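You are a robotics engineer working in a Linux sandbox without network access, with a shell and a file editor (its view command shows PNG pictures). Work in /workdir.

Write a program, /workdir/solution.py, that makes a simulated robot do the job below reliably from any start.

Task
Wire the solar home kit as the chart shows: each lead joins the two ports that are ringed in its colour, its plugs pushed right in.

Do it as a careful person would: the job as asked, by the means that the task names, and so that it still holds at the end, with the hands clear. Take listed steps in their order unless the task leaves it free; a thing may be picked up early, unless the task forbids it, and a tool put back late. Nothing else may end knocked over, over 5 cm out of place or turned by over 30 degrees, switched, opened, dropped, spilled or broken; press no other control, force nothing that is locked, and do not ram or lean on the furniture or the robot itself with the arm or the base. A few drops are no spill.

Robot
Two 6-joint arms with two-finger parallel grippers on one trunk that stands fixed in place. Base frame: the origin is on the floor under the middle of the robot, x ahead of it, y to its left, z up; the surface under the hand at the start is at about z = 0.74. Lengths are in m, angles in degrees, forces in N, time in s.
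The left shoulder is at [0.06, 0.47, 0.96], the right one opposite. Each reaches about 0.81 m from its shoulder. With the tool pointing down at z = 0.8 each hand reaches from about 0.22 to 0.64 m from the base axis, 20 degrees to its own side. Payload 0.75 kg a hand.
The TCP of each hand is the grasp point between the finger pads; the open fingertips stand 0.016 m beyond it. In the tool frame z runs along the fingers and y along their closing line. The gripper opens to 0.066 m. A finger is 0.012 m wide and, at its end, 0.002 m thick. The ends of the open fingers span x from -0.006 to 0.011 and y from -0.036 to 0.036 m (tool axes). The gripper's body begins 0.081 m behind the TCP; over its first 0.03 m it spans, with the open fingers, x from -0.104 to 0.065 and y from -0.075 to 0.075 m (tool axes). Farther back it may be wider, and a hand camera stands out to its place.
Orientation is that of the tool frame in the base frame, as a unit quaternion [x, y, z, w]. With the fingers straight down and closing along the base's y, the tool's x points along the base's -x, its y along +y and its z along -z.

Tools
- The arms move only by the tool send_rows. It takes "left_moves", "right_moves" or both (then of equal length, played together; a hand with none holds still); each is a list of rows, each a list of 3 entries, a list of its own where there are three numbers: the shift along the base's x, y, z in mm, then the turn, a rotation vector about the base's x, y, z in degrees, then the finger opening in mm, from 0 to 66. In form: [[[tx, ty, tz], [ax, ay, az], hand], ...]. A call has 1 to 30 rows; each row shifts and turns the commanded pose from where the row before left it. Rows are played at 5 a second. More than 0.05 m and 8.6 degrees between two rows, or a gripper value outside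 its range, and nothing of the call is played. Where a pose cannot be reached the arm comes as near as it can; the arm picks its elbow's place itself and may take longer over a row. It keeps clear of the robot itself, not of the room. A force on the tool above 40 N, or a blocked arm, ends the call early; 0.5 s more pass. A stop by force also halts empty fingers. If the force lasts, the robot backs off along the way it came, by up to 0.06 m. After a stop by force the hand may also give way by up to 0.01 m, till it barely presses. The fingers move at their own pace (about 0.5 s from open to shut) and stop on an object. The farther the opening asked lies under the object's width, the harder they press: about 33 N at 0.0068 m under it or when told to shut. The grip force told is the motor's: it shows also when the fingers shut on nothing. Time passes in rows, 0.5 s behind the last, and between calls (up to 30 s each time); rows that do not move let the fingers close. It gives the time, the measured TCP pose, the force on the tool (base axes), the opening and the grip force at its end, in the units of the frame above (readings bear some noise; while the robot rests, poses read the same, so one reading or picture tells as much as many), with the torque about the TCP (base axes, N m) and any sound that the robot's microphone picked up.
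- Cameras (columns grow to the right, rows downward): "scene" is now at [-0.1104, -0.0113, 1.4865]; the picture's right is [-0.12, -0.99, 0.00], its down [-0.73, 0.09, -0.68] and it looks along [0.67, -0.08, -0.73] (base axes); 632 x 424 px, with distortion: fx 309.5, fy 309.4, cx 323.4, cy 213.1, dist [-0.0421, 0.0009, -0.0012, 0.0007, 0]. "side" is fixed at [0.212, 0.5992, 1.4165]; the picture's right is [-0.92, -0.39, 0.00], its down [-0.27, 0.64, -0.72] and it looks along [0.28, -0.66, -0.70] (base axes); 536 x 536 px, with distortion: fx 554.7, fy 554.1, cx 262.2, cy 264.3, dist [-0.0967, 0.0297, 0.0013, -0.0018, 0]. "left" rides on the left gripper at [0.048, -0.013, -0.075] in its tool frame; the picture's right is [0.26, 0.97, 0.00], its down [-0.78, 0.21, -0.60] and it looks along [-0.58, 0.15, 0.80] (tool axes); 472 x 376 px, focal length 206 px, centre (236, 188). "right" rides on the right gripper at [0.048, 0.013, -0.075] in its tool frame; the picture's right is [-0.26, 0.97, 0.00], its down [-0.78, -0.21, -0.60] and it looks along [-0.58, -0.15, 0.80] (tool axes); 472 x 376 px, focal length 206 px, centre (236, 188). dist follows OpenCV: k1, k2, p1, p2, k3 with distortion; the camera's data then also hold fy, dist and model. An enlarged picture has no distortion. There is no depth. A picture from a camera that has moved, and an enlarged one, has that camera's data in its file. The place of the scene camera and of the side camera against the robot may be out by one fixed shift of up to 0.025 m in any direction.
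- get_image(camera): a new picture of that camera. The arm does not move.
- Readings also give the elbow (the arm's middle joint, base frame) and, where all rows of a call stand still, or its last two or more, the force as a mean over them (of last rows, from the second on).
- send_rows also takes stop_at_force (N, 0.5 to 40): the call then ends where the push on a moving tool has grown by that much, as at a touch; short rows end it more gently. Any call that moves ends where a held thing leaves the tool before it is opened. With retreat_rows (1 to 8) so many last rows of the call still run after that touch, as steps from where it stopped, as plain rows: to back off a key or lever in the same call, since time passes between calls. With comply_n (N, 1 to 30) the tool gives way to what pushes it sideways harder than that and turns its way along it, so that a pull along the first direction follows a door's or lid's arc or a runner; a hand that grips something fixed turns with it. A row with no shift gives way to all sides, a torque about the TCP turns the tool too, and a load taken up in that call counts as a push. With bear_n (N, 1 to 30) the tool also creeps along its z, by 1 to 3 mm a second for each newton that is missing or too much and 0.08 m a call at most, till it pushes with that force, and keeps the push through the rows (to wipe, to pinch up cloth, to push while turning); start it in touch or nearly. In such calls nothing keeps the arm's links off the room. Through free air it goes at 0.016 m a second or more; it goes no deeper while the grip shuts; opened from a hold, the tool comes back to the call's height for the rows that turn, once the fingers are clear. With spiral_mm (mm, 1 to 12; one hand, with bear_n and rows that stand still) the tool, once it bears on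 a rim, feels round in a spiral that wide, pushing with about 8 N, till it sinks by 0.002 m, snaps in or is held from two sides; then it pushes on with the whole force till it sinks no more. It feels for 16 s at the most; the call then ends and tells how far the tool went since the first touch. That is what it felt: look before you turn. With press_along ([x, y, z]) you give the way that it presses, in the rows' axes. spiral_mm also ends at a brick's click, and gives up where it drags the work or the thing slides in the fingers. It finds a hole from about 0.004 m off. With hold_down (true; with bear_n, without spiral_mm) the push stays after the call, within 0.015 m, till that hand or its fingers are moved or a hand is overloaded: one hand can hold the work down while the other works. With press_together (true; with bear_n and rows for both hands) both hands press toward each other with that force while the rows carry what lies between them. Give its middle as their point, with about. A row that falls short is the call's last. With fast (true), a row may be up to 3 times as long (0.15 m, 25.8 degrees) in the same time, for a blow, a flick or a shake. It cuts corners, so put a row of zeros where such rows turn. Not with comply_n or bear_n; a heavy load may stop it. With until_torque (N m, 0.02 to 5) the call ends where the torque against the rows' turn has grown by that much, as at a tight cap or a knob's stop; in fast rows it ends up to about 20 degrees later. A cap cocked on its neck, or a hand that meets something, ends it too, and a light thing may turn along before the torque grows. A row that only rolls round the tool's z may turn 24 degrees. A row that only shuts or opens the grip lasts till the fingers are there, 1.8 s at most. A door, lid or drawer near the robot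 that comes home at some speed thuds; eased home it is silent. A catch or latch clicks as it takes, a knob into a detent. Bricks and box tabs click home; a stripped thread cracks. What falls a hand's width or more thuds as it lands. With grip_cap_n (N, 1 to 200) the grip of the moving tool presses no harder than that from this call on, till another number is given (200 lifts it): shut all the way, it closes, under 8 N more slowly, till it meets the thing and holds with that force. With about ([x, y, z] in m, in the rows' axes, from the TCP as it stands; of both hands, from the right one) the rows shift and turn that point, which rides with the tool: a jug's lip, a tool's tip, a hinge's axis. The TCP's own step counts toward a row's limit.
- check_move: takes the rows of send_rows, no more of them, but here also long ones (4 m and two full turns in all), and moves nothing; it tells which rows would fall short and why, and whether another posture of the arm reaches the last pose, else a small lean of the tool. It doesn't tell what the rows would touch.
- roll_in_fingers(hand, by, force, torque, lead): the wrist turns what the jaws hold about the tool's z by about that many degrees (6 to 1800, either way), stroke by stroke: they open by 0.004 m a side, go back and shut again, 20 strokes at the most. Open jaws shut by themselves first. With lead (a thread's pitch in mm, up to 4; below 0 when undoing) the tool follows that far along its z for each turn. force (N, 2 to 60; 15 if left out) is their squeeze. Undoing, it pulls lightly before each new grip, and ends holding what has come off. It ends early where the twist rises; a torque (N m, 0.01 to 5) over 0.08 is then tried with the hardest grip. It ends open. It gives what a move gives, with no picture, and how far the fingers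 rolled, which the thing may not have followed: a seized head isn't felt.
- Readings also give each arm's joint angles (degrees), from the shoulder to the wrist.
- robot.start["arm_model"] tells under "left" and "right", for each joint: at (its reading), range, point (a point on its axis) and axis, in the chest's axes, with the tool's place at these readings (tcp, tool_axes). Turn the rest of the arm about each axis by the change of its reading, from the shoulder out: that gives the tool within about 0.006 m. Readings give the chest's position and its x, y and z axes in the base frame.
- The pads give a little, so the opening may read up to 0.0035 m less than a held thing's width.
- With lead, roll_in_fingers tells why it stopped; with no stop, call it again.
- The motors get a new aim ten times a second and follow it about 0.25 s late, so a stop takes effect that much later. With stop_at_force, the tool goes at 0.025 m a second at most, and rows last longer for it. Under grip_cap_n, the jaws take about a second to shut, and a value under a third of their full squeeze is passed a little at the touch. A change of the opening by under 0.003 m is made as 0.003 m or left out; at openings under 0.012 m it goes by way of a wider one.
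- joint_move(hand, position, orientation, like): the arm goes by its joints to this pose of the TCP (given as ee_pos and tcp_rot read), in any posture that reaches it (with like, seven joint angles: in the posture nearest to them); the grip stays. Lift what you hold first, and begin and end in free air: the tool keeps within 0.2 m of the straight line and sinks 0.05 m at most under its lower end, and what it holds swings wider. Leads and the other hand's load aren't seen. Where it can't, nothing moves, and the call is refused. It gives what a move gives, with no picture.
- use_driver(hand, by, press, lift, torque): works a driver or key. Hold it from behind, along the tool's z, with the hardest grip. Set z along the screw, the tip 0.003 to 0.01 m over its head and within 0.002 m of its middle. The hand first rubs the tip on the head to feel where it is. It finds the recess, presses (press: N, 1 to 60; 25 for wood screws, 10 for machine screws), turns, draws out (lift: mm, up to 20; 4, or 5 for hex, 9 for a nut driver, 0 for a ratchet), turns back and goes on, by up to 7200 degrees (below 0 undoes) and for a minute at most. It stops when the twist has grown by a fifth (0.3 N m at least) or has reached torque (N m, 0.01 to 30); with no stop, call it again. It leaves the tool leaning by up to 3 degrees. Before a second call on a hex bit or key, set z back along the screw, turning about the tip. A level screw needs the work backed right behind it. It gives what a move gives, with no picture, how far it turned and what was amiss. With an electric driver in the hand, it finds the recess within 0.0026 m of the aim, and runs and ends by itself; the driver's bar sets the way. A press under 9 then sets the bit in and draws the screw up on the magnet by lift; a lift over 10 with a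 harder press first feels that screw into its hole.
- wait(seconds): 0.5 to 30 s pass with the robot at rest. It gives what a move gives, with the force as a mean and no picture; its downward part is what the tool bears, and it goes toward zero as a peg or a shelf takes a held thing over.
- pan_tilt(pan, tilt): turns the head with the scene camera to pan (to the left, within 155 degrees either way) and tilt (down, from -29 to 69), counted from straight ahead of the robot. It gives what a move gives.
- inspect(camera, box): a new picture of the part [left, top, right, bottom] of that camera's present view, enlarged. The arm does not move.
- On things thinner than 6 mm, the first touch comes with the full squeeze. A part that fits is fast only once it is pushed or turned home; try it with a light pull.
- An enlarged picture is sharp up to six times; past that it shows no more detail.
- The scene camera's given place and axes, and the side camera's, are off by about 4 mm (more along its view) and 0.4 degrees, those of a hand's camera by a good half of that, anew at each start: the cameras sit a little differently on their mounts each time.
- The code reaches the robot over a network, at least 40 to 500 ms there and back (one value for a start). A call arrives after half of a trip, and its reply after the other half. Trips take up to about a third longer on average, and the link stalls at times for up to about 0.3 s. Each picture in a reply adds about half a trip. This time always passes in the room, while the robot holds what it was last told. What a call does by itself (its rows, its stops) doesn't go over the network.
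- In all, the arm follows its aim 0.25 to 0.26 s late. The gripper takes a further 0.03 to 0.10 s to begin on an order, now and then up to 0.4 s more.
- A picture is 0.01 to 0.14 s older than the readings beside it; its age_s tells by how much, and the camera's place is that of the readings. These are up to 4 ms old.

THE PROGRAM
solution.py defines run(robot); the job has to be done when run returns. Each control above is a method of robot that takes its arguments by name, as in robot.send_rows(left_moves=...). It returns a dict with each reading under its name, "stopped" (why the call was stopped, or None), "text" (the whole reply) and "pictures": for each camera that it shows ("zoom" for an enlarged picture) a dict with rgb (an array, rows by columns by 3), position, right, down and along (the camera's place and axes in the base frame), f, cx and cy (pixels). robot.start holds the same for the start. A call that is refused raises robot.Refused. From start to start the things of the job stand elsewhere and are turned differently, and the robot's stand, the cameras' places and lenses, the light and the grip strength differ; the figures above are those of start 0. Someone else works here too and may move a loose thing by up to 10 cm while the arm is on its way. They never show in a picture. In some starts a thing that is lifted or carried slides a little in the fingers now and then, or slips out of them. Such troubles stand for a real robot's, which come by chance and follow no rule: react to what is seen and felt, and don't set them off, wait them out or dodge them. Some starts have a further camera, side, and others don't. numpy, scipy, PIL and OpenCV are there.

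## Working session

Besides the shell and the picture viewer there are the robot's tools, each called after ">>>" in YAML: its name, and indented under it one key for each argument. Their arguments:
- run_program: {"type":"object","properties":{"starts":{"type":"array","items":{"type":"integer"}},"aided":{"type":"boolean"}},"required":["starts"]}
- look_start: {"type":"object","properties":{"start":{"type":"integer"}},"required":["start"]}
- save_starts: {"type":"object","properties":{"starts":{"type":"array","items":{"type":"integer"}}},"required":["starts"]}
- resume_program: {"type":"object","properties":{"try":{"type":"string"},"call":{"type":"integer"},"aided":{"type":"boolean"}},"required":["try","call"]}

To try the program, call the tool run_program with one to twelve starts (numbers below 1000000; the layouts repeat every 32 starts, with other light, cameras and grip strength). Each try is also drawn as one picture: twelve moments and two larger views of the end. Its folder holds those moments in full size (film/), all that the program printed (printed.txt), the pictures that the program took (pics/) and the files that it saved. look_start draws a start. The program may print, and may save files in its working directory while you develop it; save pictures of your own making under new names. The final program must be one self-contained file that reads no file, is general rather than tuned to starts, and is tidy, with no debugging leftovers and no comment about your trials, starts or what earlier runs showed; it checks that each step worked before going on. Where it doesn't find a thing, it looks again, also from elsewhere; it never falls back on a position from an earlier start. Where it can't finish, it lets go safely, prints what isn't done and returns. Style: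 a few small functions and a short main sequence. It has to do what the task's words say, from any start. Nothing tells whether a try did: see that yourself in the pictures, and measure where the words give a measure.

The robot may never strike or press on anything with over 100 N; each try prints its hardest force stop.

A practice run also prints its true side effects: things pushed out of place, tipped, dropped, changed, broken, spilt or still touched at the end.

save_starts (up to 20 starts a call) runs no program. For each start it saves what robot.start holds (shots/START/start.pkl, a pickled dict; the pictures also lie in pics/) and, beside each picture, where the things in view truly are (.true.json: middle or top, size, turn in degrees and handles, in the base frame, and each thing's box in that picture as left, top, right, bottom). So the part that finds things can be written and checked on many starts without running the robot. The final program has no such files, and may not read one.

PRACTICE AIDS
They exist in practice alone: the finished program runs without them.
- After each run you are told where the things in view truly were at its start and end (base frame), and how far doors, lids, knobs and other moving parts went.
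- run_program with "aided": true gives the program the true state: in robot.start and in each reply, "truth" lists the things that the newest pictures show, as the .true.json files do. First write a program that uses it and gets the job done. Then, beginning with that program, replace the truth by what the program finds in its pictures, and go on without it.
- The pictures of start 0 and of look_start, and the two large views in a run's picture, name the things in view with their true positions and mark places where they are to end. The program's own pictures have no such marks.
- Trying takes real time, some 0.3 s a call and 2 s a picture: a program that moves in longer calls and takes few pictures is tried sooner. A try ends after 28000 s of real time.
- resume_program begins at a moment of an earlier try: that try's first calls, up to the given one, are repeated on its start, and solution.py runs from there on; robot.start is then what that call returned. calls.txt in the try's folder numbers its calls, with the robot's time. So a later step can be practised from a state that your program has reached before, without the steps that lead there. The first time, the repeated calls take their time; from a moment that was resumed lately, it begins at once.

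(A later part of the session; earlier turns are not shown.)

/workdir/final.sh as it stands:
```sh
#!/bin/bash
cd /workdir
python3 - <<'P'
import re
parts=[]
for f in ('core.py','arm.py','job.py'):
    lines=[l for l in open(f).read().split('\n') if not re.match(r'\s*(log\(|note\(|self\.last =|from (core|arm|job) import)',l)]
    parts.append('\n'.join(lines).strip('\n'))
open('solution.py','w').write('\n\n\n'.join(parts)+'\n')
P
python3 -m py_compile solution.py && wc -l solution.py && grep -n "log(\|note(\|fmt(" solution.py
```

```bash
cd /workdir && sed -n 850,1270p v11/solution_final.py
```

```text
def near_end(job):
    """Where the plug lies that the job is to move."""
    return apply(job.plug, np.array([job.behind, 0, 0]))


def far_end(kit, colour, start):
    """The part of the cord that lies farthest from start, which stands in for a hidden plug."""
    cord = np.r_[CELLS[kit.cords[colour]] + [0, 0, LYING_Z], apply(start, TRAIL[:5])]
    spans = norm(cord - start[:3, 3], axis=1)
    return cord[np.argmax(spans * (spans < norm(TRAIL[-1])))]


def other_end(kit, job):
    """Where the cord of the job's plug leads to: a port or the other plug."""
    ends = [apply(port, np.array([-0.05, 0, 0])) for port in kit.anchors(job.colour)]
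    ends += sorted((plug[:3, 3] for plug in kit.loose[job.colour]), key=lambda end: norm(end - near_end(job)))[1:]
    return ends[0] if ends else far_end(kit, job.colour, job.plug)


def beginning(kit, job, key):
    """What it costs to begin a lead with that plug and port. Each plug belongs on its own side; the cord should trail."""
    if kit.anchors(job.colour):
        return 0
    astray = (job.plug[1, 3] - other_end(kit, job)[1]) * key[1] < -0.05
    backward = max(0, -apply(inv(job.plug), kit.ports[key][:3, 3])[0])
    return 30 * backward + 20 * astray + 20 * (job.colour in kit.pinned)


def takes_for(kit, colour):
    """The ways to take the loose plugs: by the cord too, where a plug is out of reach or has proved too crowded."""
    for plug in kit.loose[colour]:
        takes, crowded = list(ways_to_take(kit, colour, plug)), bool(kit.failed_at(plug)) and kit.clutter(colour, plug) > 4
        yield from (take._replace(cost=take.cost + 5 * crowded) for take in takes)
        if crowded or not takes:
            yield from ways_to_tug(kit, colour, plug[:3, 3])


def blind_takes_for(kit, colour):
    """The ways to take a lead by its cord, to draw into the open a plug that is not found."""
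    known = kit.anchors(colour) + kit.loose[colour]
    return ways_to_tug(kit, colour, far_end(kit, colour, (known + [kit.box])[0])) if len(known) < 2 else ()


def jobs_for(kit, colour, takes):
    """All ways to get on with that lead."""
    if colour in kit.pinned:
        for take in takes:
            straight = pointing_away(other_end(kit, take), near_end(take))
            awkward = 20 * (straight[1, 0] < 0) + 12 * twists(take, straight) + 8 * (take.hand.side == "right")
            yield take._replace(cost=take.cost + awkward)
    for key in kit.undone([colour]):
        if key in kit.inserted:
            yield from (to_port(kit, take, key) for take in ways_to_take(kit, colour, kit.inserted[key]))
            continue
        for take in takes:
            cost = take.cost + beginning(kit, take, key)
            yield take._replace(cost=cost + 7 * (not take.behind), key=key)
            if not take.behind:
                yield to_port(kit, take._replace(cost=cost), key)


def pulling_spots(kit, job):
    """Spots to pull the plug to so that its lead comes out from under the plugged cords, with their costs."""
    end = other_end(kit, job)
    for place in apply(kit.box, PLACES):
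        spot, gain = pointing_away(end, place), norm(place - end) - norm(near_end(job) - end)
        if gain > 0.04 and kit.room(apply(spot, TRAIL)).min() > 0.015:
            nearness = np.maximum(0, 0.05 - read_plan(kit.clearance, apply(spot, TRAIL))).sum()
            clutter = kit.clutter(job.colour, spot) + kit.clutter(job.colour, spot @ frame(TRAIL[-2]))
            yield 120 * nearness + clutter / 2 + 20 * norm(place - near_end(job)), spot


def parking_spots(kit, job):
    """Spots to lay the plug down between the arms, clear of other leads, its cord trailing, with their costs."""
    end, reach = other_end(kit, job), 0.25 if kit.anchors(job.colour) else 0.6
    for place, swerve in product(apply(kit.box, PLACES), (0, -45, 45)):
        way = norm(place - near_end(job))
        if 0.1 < norm(place - end) < reach and way > 0.04:
            spot = pointing_away(end, place) @ frame(yaw=swerve)
            yield kit.clutter(job.colour, spot) + 10 * abs(place[1]) + 3 * way + abs(swerve) / 45, spot


def leads_on(kit, key, spot):
    """Whether a hand can take a plug from that spot to that port."""
    return any(to_port(kit, take, key).cost < 5 + kit.clutter(key[0], spot) for take in ways_to_take(kit, key[0], spot))


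def with_spot(kit, job):
    """The job with the best spot that its hand can serve, if it needs one, or None."""
    def handy(spot):
        hold = spot @ frame((-job.behind, 0, 0), roll=job.end_lean) @ grasp(job.tilt)
        return strain(kit, job.hand, job.colour, [hold, raised(hold, 0.05)]) < 3 and not (job.key and twists(job, spot))

    if not job.staged:
        return job
    spots = sorted((parking_spots if job.key else pulling_spots)(kit, job), key=lambda pair: pair[0])
    for spot in islice(filter(handy, (spot for _, spot in spots)), 40):
        if not job.key or leads_on(kit, job.key, spot):
            return job._replace(spot=spot)
    return None


def first_feasible(kit, jobs):
    return next(filter(None, (with_spot(kit, job) for job in jobs)), None)


def choose(kit, takes):
    """The next job: a lead that is begun comes first, then those for the right side, nearest to the devices first."""
    def rank(colour):
        begun = kit.anchors(colour) or kit.history[-1:] == [colour]
        depth = np.mean([kit.box[0, 3] - plug[0, 3] for plug in kit.loose[colour]] or 1)
        misses = [job for plug in kit.loose[colour] for job in kit.failed_at(plug)]
        misses += [job for job in kit.failures if job.colour == colour and job.behind]
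        setbacks = kit.history.count(colour) // 7 + len(misses) // 3
        return (0 if begun else depth + 0.2 * (kit.devices[colour][1, 3] > kit.box[1, 3])) + 0.2 * setbacks

    colours = sorted((colour for colour in COLOURS if kit.history.count(colour) < 20), key=rank)
    offers = (sorted(jobs_for(kit, colour, list(takes(kit, colour))), key=lambda job: job.cost) for colour in colours)
    return first_feasible(kit, (job for jobs in offers for job in jobs if job.cost < 40))


# ---------------------------------------------------------------- handling

TOUCH = 6


class Load:
    """A plug in the fingers."""

    def __init__(self, hand, colour, held):
        self.hand, self.colour, self.held = hand, colour, held

    @property
    def on_side(self):
        return self.hand.read("opening") < WIDTH[self.colour] - 1.65 * MM

    @property
    def fits(self):
        """Whether the plug is held fit to be plugged in: not by its edges, nor a USB plug on its side."""
        return self.hand.read("opening") < WIDTH[self.colour] - 0.2 * MM and not (self.on_side and self.colour == "white")

    @property
    def pose(self):
        return self.hand.pose @ self.held

    def move(self, goal, stride):
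        self.hand.move(goal @ inv(self.held), stride)

    def sight(self):
        """Looks how the plug sits in the fingers. Gives the view."""
        guess, outline = self.pose, plug_outline(self.colour, self.on_side)
        view = self.hand.look(apply(guess, np.array([0.012, 0, 0])), 0.036)
        pitched = [guess @ frame(pitch=pitch) for pitch in range(-18, 19, 3)]
        found = view.search(outline, pitched, grid(7 * MM, 0.7 * MM)[:, [0, 2, 1]] @ guess[:3, :3].T, 0.7 * MM)[0]
        sigma = (3, 0.5, 1.5, 4 if self.colour == "white" else 0.5, 5, 1)
        kept, slid = [view.fit(outline, start, sigma, (1.5, 1, 0.7, 0.5, 0.5), guess) for start in (guess, found)]
        found, seen = slid if slid[1] > kept[1] + 0.03 else kept
        if seen < 0.4:
            raise Trouble(f"the {self.colour} plug is not seen in the fingers")
        self.held = inv(self.hand.pose) @ found
        return view


def sight_plug(hand, colour, guess, reach):
    """The pose of a plug that is not held, as the hand's camera sees it. Its cord may keep it rolled or tipped."""
    def best_fit(yaw):
        fits = [view.fit(outline, start @ frame((0, 0, 0), yaw, pitch, roll), (10, 10, 5, 10, 10, 10))
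                for pitch, roll in product((0, 20, -20), (0, 90, 45, -45))]
        return max(fits, key=lambda fit: fit[1] - 0.1 * abs(fit[0][2, 0]))

    view, outline = hand.look(guess[:3, 3], reach + 0.03), plug_outline(colour)
    start = view.search(outline, [level(guess) @ frame(yaw=yaw) for yaw in range(-16, 17, 4)], grid(reach, 1.2 * MM))[0]
    (_, reversed_seen), (found, seen) = best_fit(180), best_fit(0)
    if seen < max(0.48, reversed_seen - 0.02):
        raise Trouble(f"the {colour} plug does not lie as it seemed to")
    ray, sunk = found[:3, 3] - view.pose[:3, 3], max(0, LYING_Z - MM - found[2, 3])
    return frame(ray * sunk / ray[2]) @ found


def sight_port(view, colour, guess, reach):
    outline = ring_outline({colour: 0})
    found = view.search(outline, [guess], view.across(guess, reach, 0.7 * MM), MM)[0]
    found, seen = view.fit(outline, found, (3, 3, 3, 0.01, 0.2, 0.2), (1.5, 1, 0.7, 0.5), guess)
    return found if seen > 0.2 else guess


def sight_cord(hand, colour, guess, reach):
    """The pose of a piece of cord, as the hand's camera sees it."""
    view, shifts = hand.look(guess[:3, 3], reach + 0.03), np.arange(-reach, reach, MM / 2)[:, None] * guess[:3, 1]
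    found, score = view.search(cord_outline(colour), [guess @ frame(yaw=yaw) for yaw in range(-15, 16, 5)], shifts)
    if score < 0.5:
        raise Trouble(f"the {colour} cord does not lie as it seemed to")
    return found


def covered(hand, colour, plug):
    """Whether another lead lies on the plug, so that the fingers would shut it in."""
    view, top = hand.look(plug[:3, 3], 0.034), apply(level(plug), grid(6 * MM, MM / 2) + [5 * MM, 0, HEIGHT / 2])
    paints = [view.sample(other, top) - np.median(view.maps[other]) for other in COLOURS if other != colour]
    return np.mean(np.greater(paints, 0.45), 1).max() > 0.16


def close_in(job, sight):
    """Brings the open fingers over the plug or the cord by sight. Gives its pose."""
    hand, plug, hold = job.hand, job.plug, grasp(job.tilt, job.lean)
    hand.opening = ajar(job.colour) + 11
    hover = level(plug) @ hold @ frame((0, 0, -0.05))
    for height in (0.07, 0.035):
        if hand.reaches(raised(hover, height)):
            hand.move(raised(hover, height), 0.04)
            break
    for back, reach in ((0.05, 0.015), (0.027, 0.004), (0.015, 0.004)):
        hand.move(level(plug) @ hold @ frame((0, 0, -back)))
        plug = sight(hand, job.colour, plug, reach)
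        hand.opening = ajar(job.colour)
    return plug


def lower(hand, hold):
    """Takes the open fingers down to their hold, and eases off if they come to stand on something."""
    lag = hand.lag
    hand.move(hold, 0.006)
    if hand.read("contact_force")[2] < TOUCH and distance(hand.pose, hold) > 1.5 * MM:
        hand.nudge(hand.pose[:3, 3], gap(hand.pose, hold)[:3])
    if hand.read("contact_force")[2] > TOUCH:
        hand.relax(lag)
    if distance(hand.pose, hold) > 6 * MM:
        raise Trouble("something keeps the fingers off the plug")


def pick(kit, job):
    """Takes the plug and lifts it. The fingers shut gently first; if they feel a cord too, they try higher up."""
    hand, plug, lean, clutter = job.hand, close_in(job, sight_plug), abs(job.lean), kit.clutter(job.colour, job.plug)
    if clutter > 4 and len(kit.failed_at(job.plug)) < 2 and covered(hand, job.colour, plug):
        raise Trouble(f"another lead lies on the {job.colour} plug")
    for rise in (0, 1.5, 3)[int(clutter > 1.5):]:
        hand.grip(ajar(job.colour) - (5 - lean / 12) * (clutter > 6))
        lower(hand, raised(level(plug) @ grasp(job.tilt, job.lean), (rise + lean / 12) * MM))
        alone = hand.grip(0, 5) < WIDTH[job.colour] + (0.8 + lean / 12) * MM
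        if alone:
            break
    if not (alone and hand.grip(0) > HEIGHT - 2 * MM):
        hand.grip(ajar(job.colour))
        raise Trouble(f"the fingers have not closed on the {job.colour} plug alone")
    x, _, z = (inv(hand.pose) @ plug)[:3, 3]
    load = Load(hand, job.colour, frame((x, 0, z)) @ inv(pointing(job.tilt)))
    load.move(load.pose @ DRAWN, 0.006)
    load.move(raised(load.pose, 0.05), 0.02)
    load.sight()
    return load


def line_up(load, port, lean, gaps):
    """Brings the pin in front of the hole by sight. Gives the port's pose."""
    for away in gaps:
        goal, nose = port @ frame((-away * MM, 0, 0), roll=lean), load.pose @ NOSE
        if away > 12 or norm(gap(nose, goal)[3:]) > np.radians(3):
            load.move(goal @ inv(NOSE), 0.01)
        else:
            load.hand.nudge(nose[:3, 3], gap(nose, goal)[:3])
        port = sight_port(load.sight(), load.colour, port, 0.006 if away > 10 else 0.002)
        miss = unscrew(inv(port @ frame(roll=lean)) @ load.pose @ NOSE)
        if away < 3 and norm(miss[1:3]) < 0.8 * MM and norm(miss[3:]) < np.radians(3):
            break
    if norm(miss[1:3]) > 2.5 * MM:
        raise Trouble(f"the {load.colour} plug does not line up with its port")
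    return port


def push(load, port):
    """Pushes along the port's axis, harder and harder, while the hand is kept on it. True when the plug snaps in."""
    hand, nose, lag = load.hand, load.held @ NOSE, load.hand.lag
    pin = (hand.pose @ nose)[:3, 3]
    hand.nudge(pin, apply(port, np.array([2.5 * MM, 0, 0])) - pin)
    lead, snapped = hand.aim - hand.joints, False
    for force in range(3, 33, 3):
        depth, *aside = (inv(port) @ hand.pose @ nose)[:3, 3]
        here, ahead = [hand.solve(port @ frame((depth + step, 0, 0)) @ inv(nose), hand.joints) for step in (0, MM / 2)]
        stuck, astray = force > 12 and depth < (force - 9) / 4 * MM, force > 3 and norm(aside) > 3 * MM
        if ahead is None or here is None or stuck or astray or depth > PIN + 4 * MM:
            break
        lead += 0.6 * (here - hand.joints)
        going = hand.press(ahead + lead, (hand.pose @ nose)[:3, 3], port[:3, 0] * force)
        snapped = "snap" in hand.reply["text"]
        if snapped or not going:
            break
    hand.relax(lag)
    return snapped or "snap" in hand.reply["text"]


def plug_in(load, port, lean):
    """True when the plug has snapped in. One that has jammed in the port is left there, to be taken afresh."""
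    load.move(port @ frame((-0.064, 0, 0.03), roll=lean), 0.02)
    load.sight()
    for first in [(24, 14)] + 5 * [(13,)]:
        port = line_up(load, port, lean, first + (8, 4.5, 2.5, 2, 2, 2))
        if push(load, port @ frame(roll=lean)):
            return True
        load.sight()
        if (inv(port) @ load.pose @ NOSE)[0, 3] > 6 * MM:
            return False
    raise Trouble(f"the {load.colour} plug does not go in")


def carry(kit, job):
    """Does the job; but a plug that is not held fit for its port is only laid down, so that it falls flat."""
    load = pick(kit, job)
    if job.key and not load.fits:
        lean = 40 * (-1) ** kit.history.count(job.colour)
        leans = (lean, -lean) if load.on_side else (0,)
        job = first_feasible(kit, [job._replace(staged=True, end_lean=lean) for lean in leans])
        if job is None:
            raise Trouble(f"there is no room to lay the {load.colour} plug flat")
    if job.staged:
        for height in (0.05, 3 * MM):
            load.move(raised(job.spot, height) @ frame(roll=job.end_lean), 0.015)
    else:
        kit.home_depth[job.key] = np.inf
        if plug_in(load, kit.ports[job.key], job.end_lean):
            kit.home_depth[job.key] = -MM


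def tug(job):
    """Takes a lead by its cord, so lightly that a snagged cord slips, and draws it to the job's spot."""
    hand, cord, hold = job.hand, close_in(job, sight_cord), grasp(job.tilt, job.lean)
    lower(hand, raised(cord, -3.5 * MM) @ hold)
    if not MM < hand.grip(0, 7) < 8 * MM:
        raise Trouble(f"the fingers have not closed on the {job.colour} cord alone")
    drawn, goal = cord @ DRAWN @ DRAWN, job.spot @ frame((-job.behind, 0, 0.01))
    for pose in (drawn, raised(drawn, 0.04), raised(goal, 0.04), goal):
        hand.move(pose @ hold, 0.015)


def put_down(kit, hand):
    """Takes what is still held away from the devices and down to the table, so lightly that a jammed plug slips."""
    if hand.opening == 0 and hand.read("opening") > 8 * MM and hand.pose[2, 3] > TABLE + 0.015:
        pose, nearest = hand.pose, min(kit.ports.values(), key=lambda port: distance(port, hand.pose))
        hand.grip(0, 7)
        if distance(nearest, pose) < 0.07:
            pose = frame(-0.05 * nearest[:3, 0]) @ pose
            hand.move(pose, 0.005)
        hand.move(raised(pose, TABLE + 8 * MM - pose[2, 3]), 0.01)


def let_go(hand, opening):
    """Opens the fingers and draws them back along their own line."""
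    if hand.pose[2, 3] < TABLE + 0.12:
        hand.grip(opening)
        for _ in range(2):
            hand.move(hand.pose @ frame((0, 0, -0.02)), 0.01)


def leave(hand):
    """Rises clear of the kit and parks."""
    for back in (0.02, 0.05, 0.1):
        clear = frame((-back, 0, TABLE + 0.14 - hand.pose[2, 3])) @ hand.pose
        if hand.pose[2, 3] < TABLE + 0.12 and hand.reaches(clear):
            hand.move(clear)
    hand.move(frame((0.22, 0.52 * hand.outward, 1.0)) @ pointing(0), 0.04)


def attempt(robot, step, *arguments):
    """Gives what the step gives, or True, and None if it meets with trouble."""
    try:
        return step(*arguments) or True
    except (Trouble, robot.Refused) as trouble:
        print(trouble)
        return None


def withdraw(hand):
    return any(attempt(hand.robot, leave, hand) for _ in range(4))


def get_ready(kit, hand):
    calibrated = any(attempt(kit.robot, calibrate, hand, kit.box) for _ in range(2))
    return withdraw(hand) and calibrated


def next_job(kit):
    """From a fresh look. If that gives no job the hands' cameras look too, and at last a cord is tugged."""
    kit.survey()
    job = choose(kit, takes_for)
    if job or not kit.undone():
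        return job
    for hand in kit.hands:
        attempt(kit.robot, look_about, kit, hand)
        withdraw(hand)
    return choose(kit, takes_for) or choose(kit, blind_takes_for)


def perform(kit, job):
    """Does one job and lets go. True if the hand gets clear of the kit."""
    worked = attempt(kit.robot, tug, job) if job.behind else attempt(kit.robot, carry, kit, job)
    kit.record(job, bool(worked))
    if not worked:
        attempt(kit.robot, put_down, kit, job.hand)
    attempt(kit.robot, let_go, job.hand, ajar(job.colour))
    return withdraw(job.hand)


def run(robot):
    hands = [Hand(robot, side) for side in ("left", "right")]
    for hand in hands:
        withdraw(hand)
    kit = next(filter(None, (attempt(robot, Kit, robot, pan) for pan in (0, 12, -12, 0))), None)
    if kit is None:
        print("Not done: the ports were not found, so no lead is plugged in.")
        return
    kit.hands = [hand for hand in hands if get_ready(kit, hand)]
    while (job := next_job(kit)) and len(kit.failures) <= 25:
        if not perform(kit, job):
            print(f"Not done: the {job.hand.side} hand does not get clear of the kit.")
            break
    for colour, side in kit.undone():
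        print(f"Not done: the {'left' if side > 0 else 'right'} {colour} port has no plug right in.")
```

```bash
cd /workdir && for s in 784 785; do echo "== $s"; grep -B8 -A22 "passed its limit" runs/053_start$s/dev.txt | cut -c1-200; done
```

```text
== 784
    lag l [ 0.1 -1.3 -0.1  0.  -0.1  0.1]
191_plug rev=0.80 seen=1.00 at=[-0.6 -0.4 -0.  -3.   0.   0.2] z=745.85
    lag l [ 0.  -1.2  0.1  0.2 -0.4 -0.3]
192_plug rev=0.81 seen=1.00 at=[ 0.1  0.6  0.  -3.8 -0.4 -0.1] z=745.85
    lag l [ 0.1 -1.2  0.1  0.2 -0.4 -0. ]
  down [-0.1 -0.9  0.1  0.1 -0.   0.2] [3.2, -0.6, 6.9]
    relaxed [1.1, -0.2, 3.2] [ 0.  -1.1 -0.1  0.1 -0.1 -0.2] None
  felt 0.0145 6.1 [5.6, -4.5, 0.7] 0.0
STOP stopped in row 2 (left hand): the force on the tool passed its limit at 40 N (the readings are from after the stop); the commanded pose is now the measured one
NB lag [0. 0. 0. 0. 0. 0.] [-3.1, 3.4, 1.3]
    relaxed [3.3, -3.3, 0.2] [ 0.  -1.2  0.1  0.2 -0.3 -0.2] None
TROUBLE carry stopped in row 2 (left hand): the force on the tool passed its limit at 40 N (the readings are from after the stop); the commanded pose is now the measured one
    lag l [ 0.1 -0.8 -0.6  0.   0.2 -0. ]
    lag l [-0.  -0.9 -0.7  0.1  0.3 -0.2]
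    lag l [ 0.  -0.8 -0.6  0.2  0.1  0.1]
    lag l [ 0.1  0.2 -0.6 -0.   0.  -0.1]
pinned
in y1:0.6 y-1:0.8 b1:0.8 b-1:0.8 g1:0.7 g-1:0.9 w1:0.4 w-1:0.3
loose r:315,-172,-88,c0.0 r:308,165,109,c0.0
193_scene
JOB red left 30 8 port 154 0 c7.1
    lag l [ 0.  -1.  -0.9  0.1  0.6  0.2]
    lag l [ 0.1 -1.4 -0.2  0.1 -0.   0.1]
194_plug rev=0.82 seen=1.00 at=[ 3.2  1.9  0.1 -1.   0.   1. ] z=746.13
    lag l [ 0.1 -0.9 -0.7  0.   0.3  0.4]
195_plug rev=0.82 seen=1.00 at=[ 0.1  0.  -0.5 -0.5  0.2 -0.1] z=745.66
    lag l [ 0.1 -1.2 -0.5  0.1  0.4  0.1]
196_plug rev=0.81 seen=1.00 at=[ 0.1  0.2 -0.1 -0.3  0.1  0.1] z=745.55
    lag l [-0.1 -1.1 -0.6  0.1  0.5  0. ]
  down [ 0.   0.7  0.1  0.1  0.  -0. ] [1.2, -0.5, 2.6]
  felt 0.0129 3.3 [1.7, -0.9, 3.0] 0.0
  shut 0.0119 32.9
    lag l [ 0.1 -1.2 -0.6 -0.1  0.2  0.1]
    lag l [ 0.1 -0.8 -0.6 -0.1  0.5  0. ]
== 785
  down [ 0.  -0.5  0.8 -0.3  0.2  0.1] [0.9, -1.7, 0.8]
  felt 0.0125 6.6 [0.0, 0.5, 1.3] 0.8
  shut 0.012 29.8
    lag l [ 0.1 -0.3 -1.1  0.9 -0.2 -0.1]
    lag l [-0.2 -0.9  0.2  0.9 -1.   0.1]
082_held seen=0.82 at=[ 1.   0.2 -0.3 -0.   1.6  0.5]
    lag l [-0.6  0.6  0.2  0.5 -1.6 -0.5]
    lag l [-0.7  0.4 -0.5  1.  -1.3 -0.6]
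STOP stopped in row 1 (left hand): the force on the tool passed its limit at 40 N (the readings are from after the stop); the commanded pose is now the measured one
NB lag [0. 0. 0. 0. 0. 0.] [-3.6, -1.2, 6.1]
    relaxed [-6.3, 1.4, 20.2] [-0.3  0.4 -0.3  0.4 -1.  -0.2] None
TROUBLE let_go stopped in row 1 (left hand): the force on the tool passed its limit at 40 N (the readings are from after the stop); the commanded pose is now the measured one
    lag l [ 0.1 -0.2 -0.1 -0.3 -0.2  0.1]
    lag l [-0.1  0.5 -0.5  0.1 -0.1 -0.3]
pinned yellow green
in w1:0.4 w-1:-0.2
loose y:413,278,99,c0.0 y:390,-55,-73,c6.0 r:303,261,95,c0.0 r:336,-78,-84,c0.0 b:339,459,94,c0.0 b:406,123,-77,c3.3 g:392,-268,-86,c0.0 g:371,72,88,c5.3
083_scene
  spot [-105.  -30.] -37
JOB blue left 20 0 spot -134 0 c10.7
    lag l [ 0.3 -1.3  0.4  0.1 -0.8 -0.1]
    lag l [ 0.1 -1.  -0.   0.5 -0.4 -0.4]
084_plug rev=0.83 seen=1.00 at=[ 1.9 -0.9 -1.2  0.3 -0.4  0.9] z=744.84
    lag l [ 0.2 -1.  -0.1  0.4 -0.4 -0.1]
085_plug rev=0.82 seen=0.99 at=[-0.2  0.4 -0.3 -0.9 -1.1 -0.2] z=744.69
    lag l [ 0.2 -1.  -0.2  0.4 -0.1 -0.4]
086_plug rev=0.82 seen=1.00 at=[ 0.1 -0.3  0.6 -0.2  0.4  0.2] z=745.59
    lag l [ 0.1 -1.2 -0.   0.3 -0.3 -0.2]
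  down [-0.9 -1.   0.7  0.2  0.   0.2] [-3.7, 3.6, 2.5]
  felt 0.0125 6.2 [-3.5, 2.3, 2.1] 3.3
  shut 0.012 30.0
    lag l [ 0.1 -0.9 -0.3 -0.5 -0.4  0.6]
    lag l [ 0.1 -1.  -0.4 -0.2  0.2  0.4]
087_held seen=0.88 at=[0.5 0.2 0.  0.  1.3 0. ]
```

```bash
cd /workdir && ./final.sh; python3 lint.py; cmp solution.py v11/solution_final.py && echo same; grep -n "import\|open(" solution.py | head -20
```

```text
1267 solution.py
179:        warmth = np.log((r + 20) / (b + 20)) + np.clip((least - 190) / 150, 0, 0.2)
180:        return least / 120 if flat else 0.9 * np.log(least + 20) + 3 * np.minimum(warmth - np.median(warmth), 0.1)
182:        return -np.log(top + 20)
unused top ['run']
long plug_outline 27
undefined []
long lines []
same
1:from collections import namedtuple
2:from itertools import islice, product
4:import cv2
5:import numpy as np
6:from numpy.linalg import inv, norm
7:from scipy.ndimage import map_coordinates
8:from scipy.optimize import least_squares
9:from scipy.spatial.transform import Rotation
```

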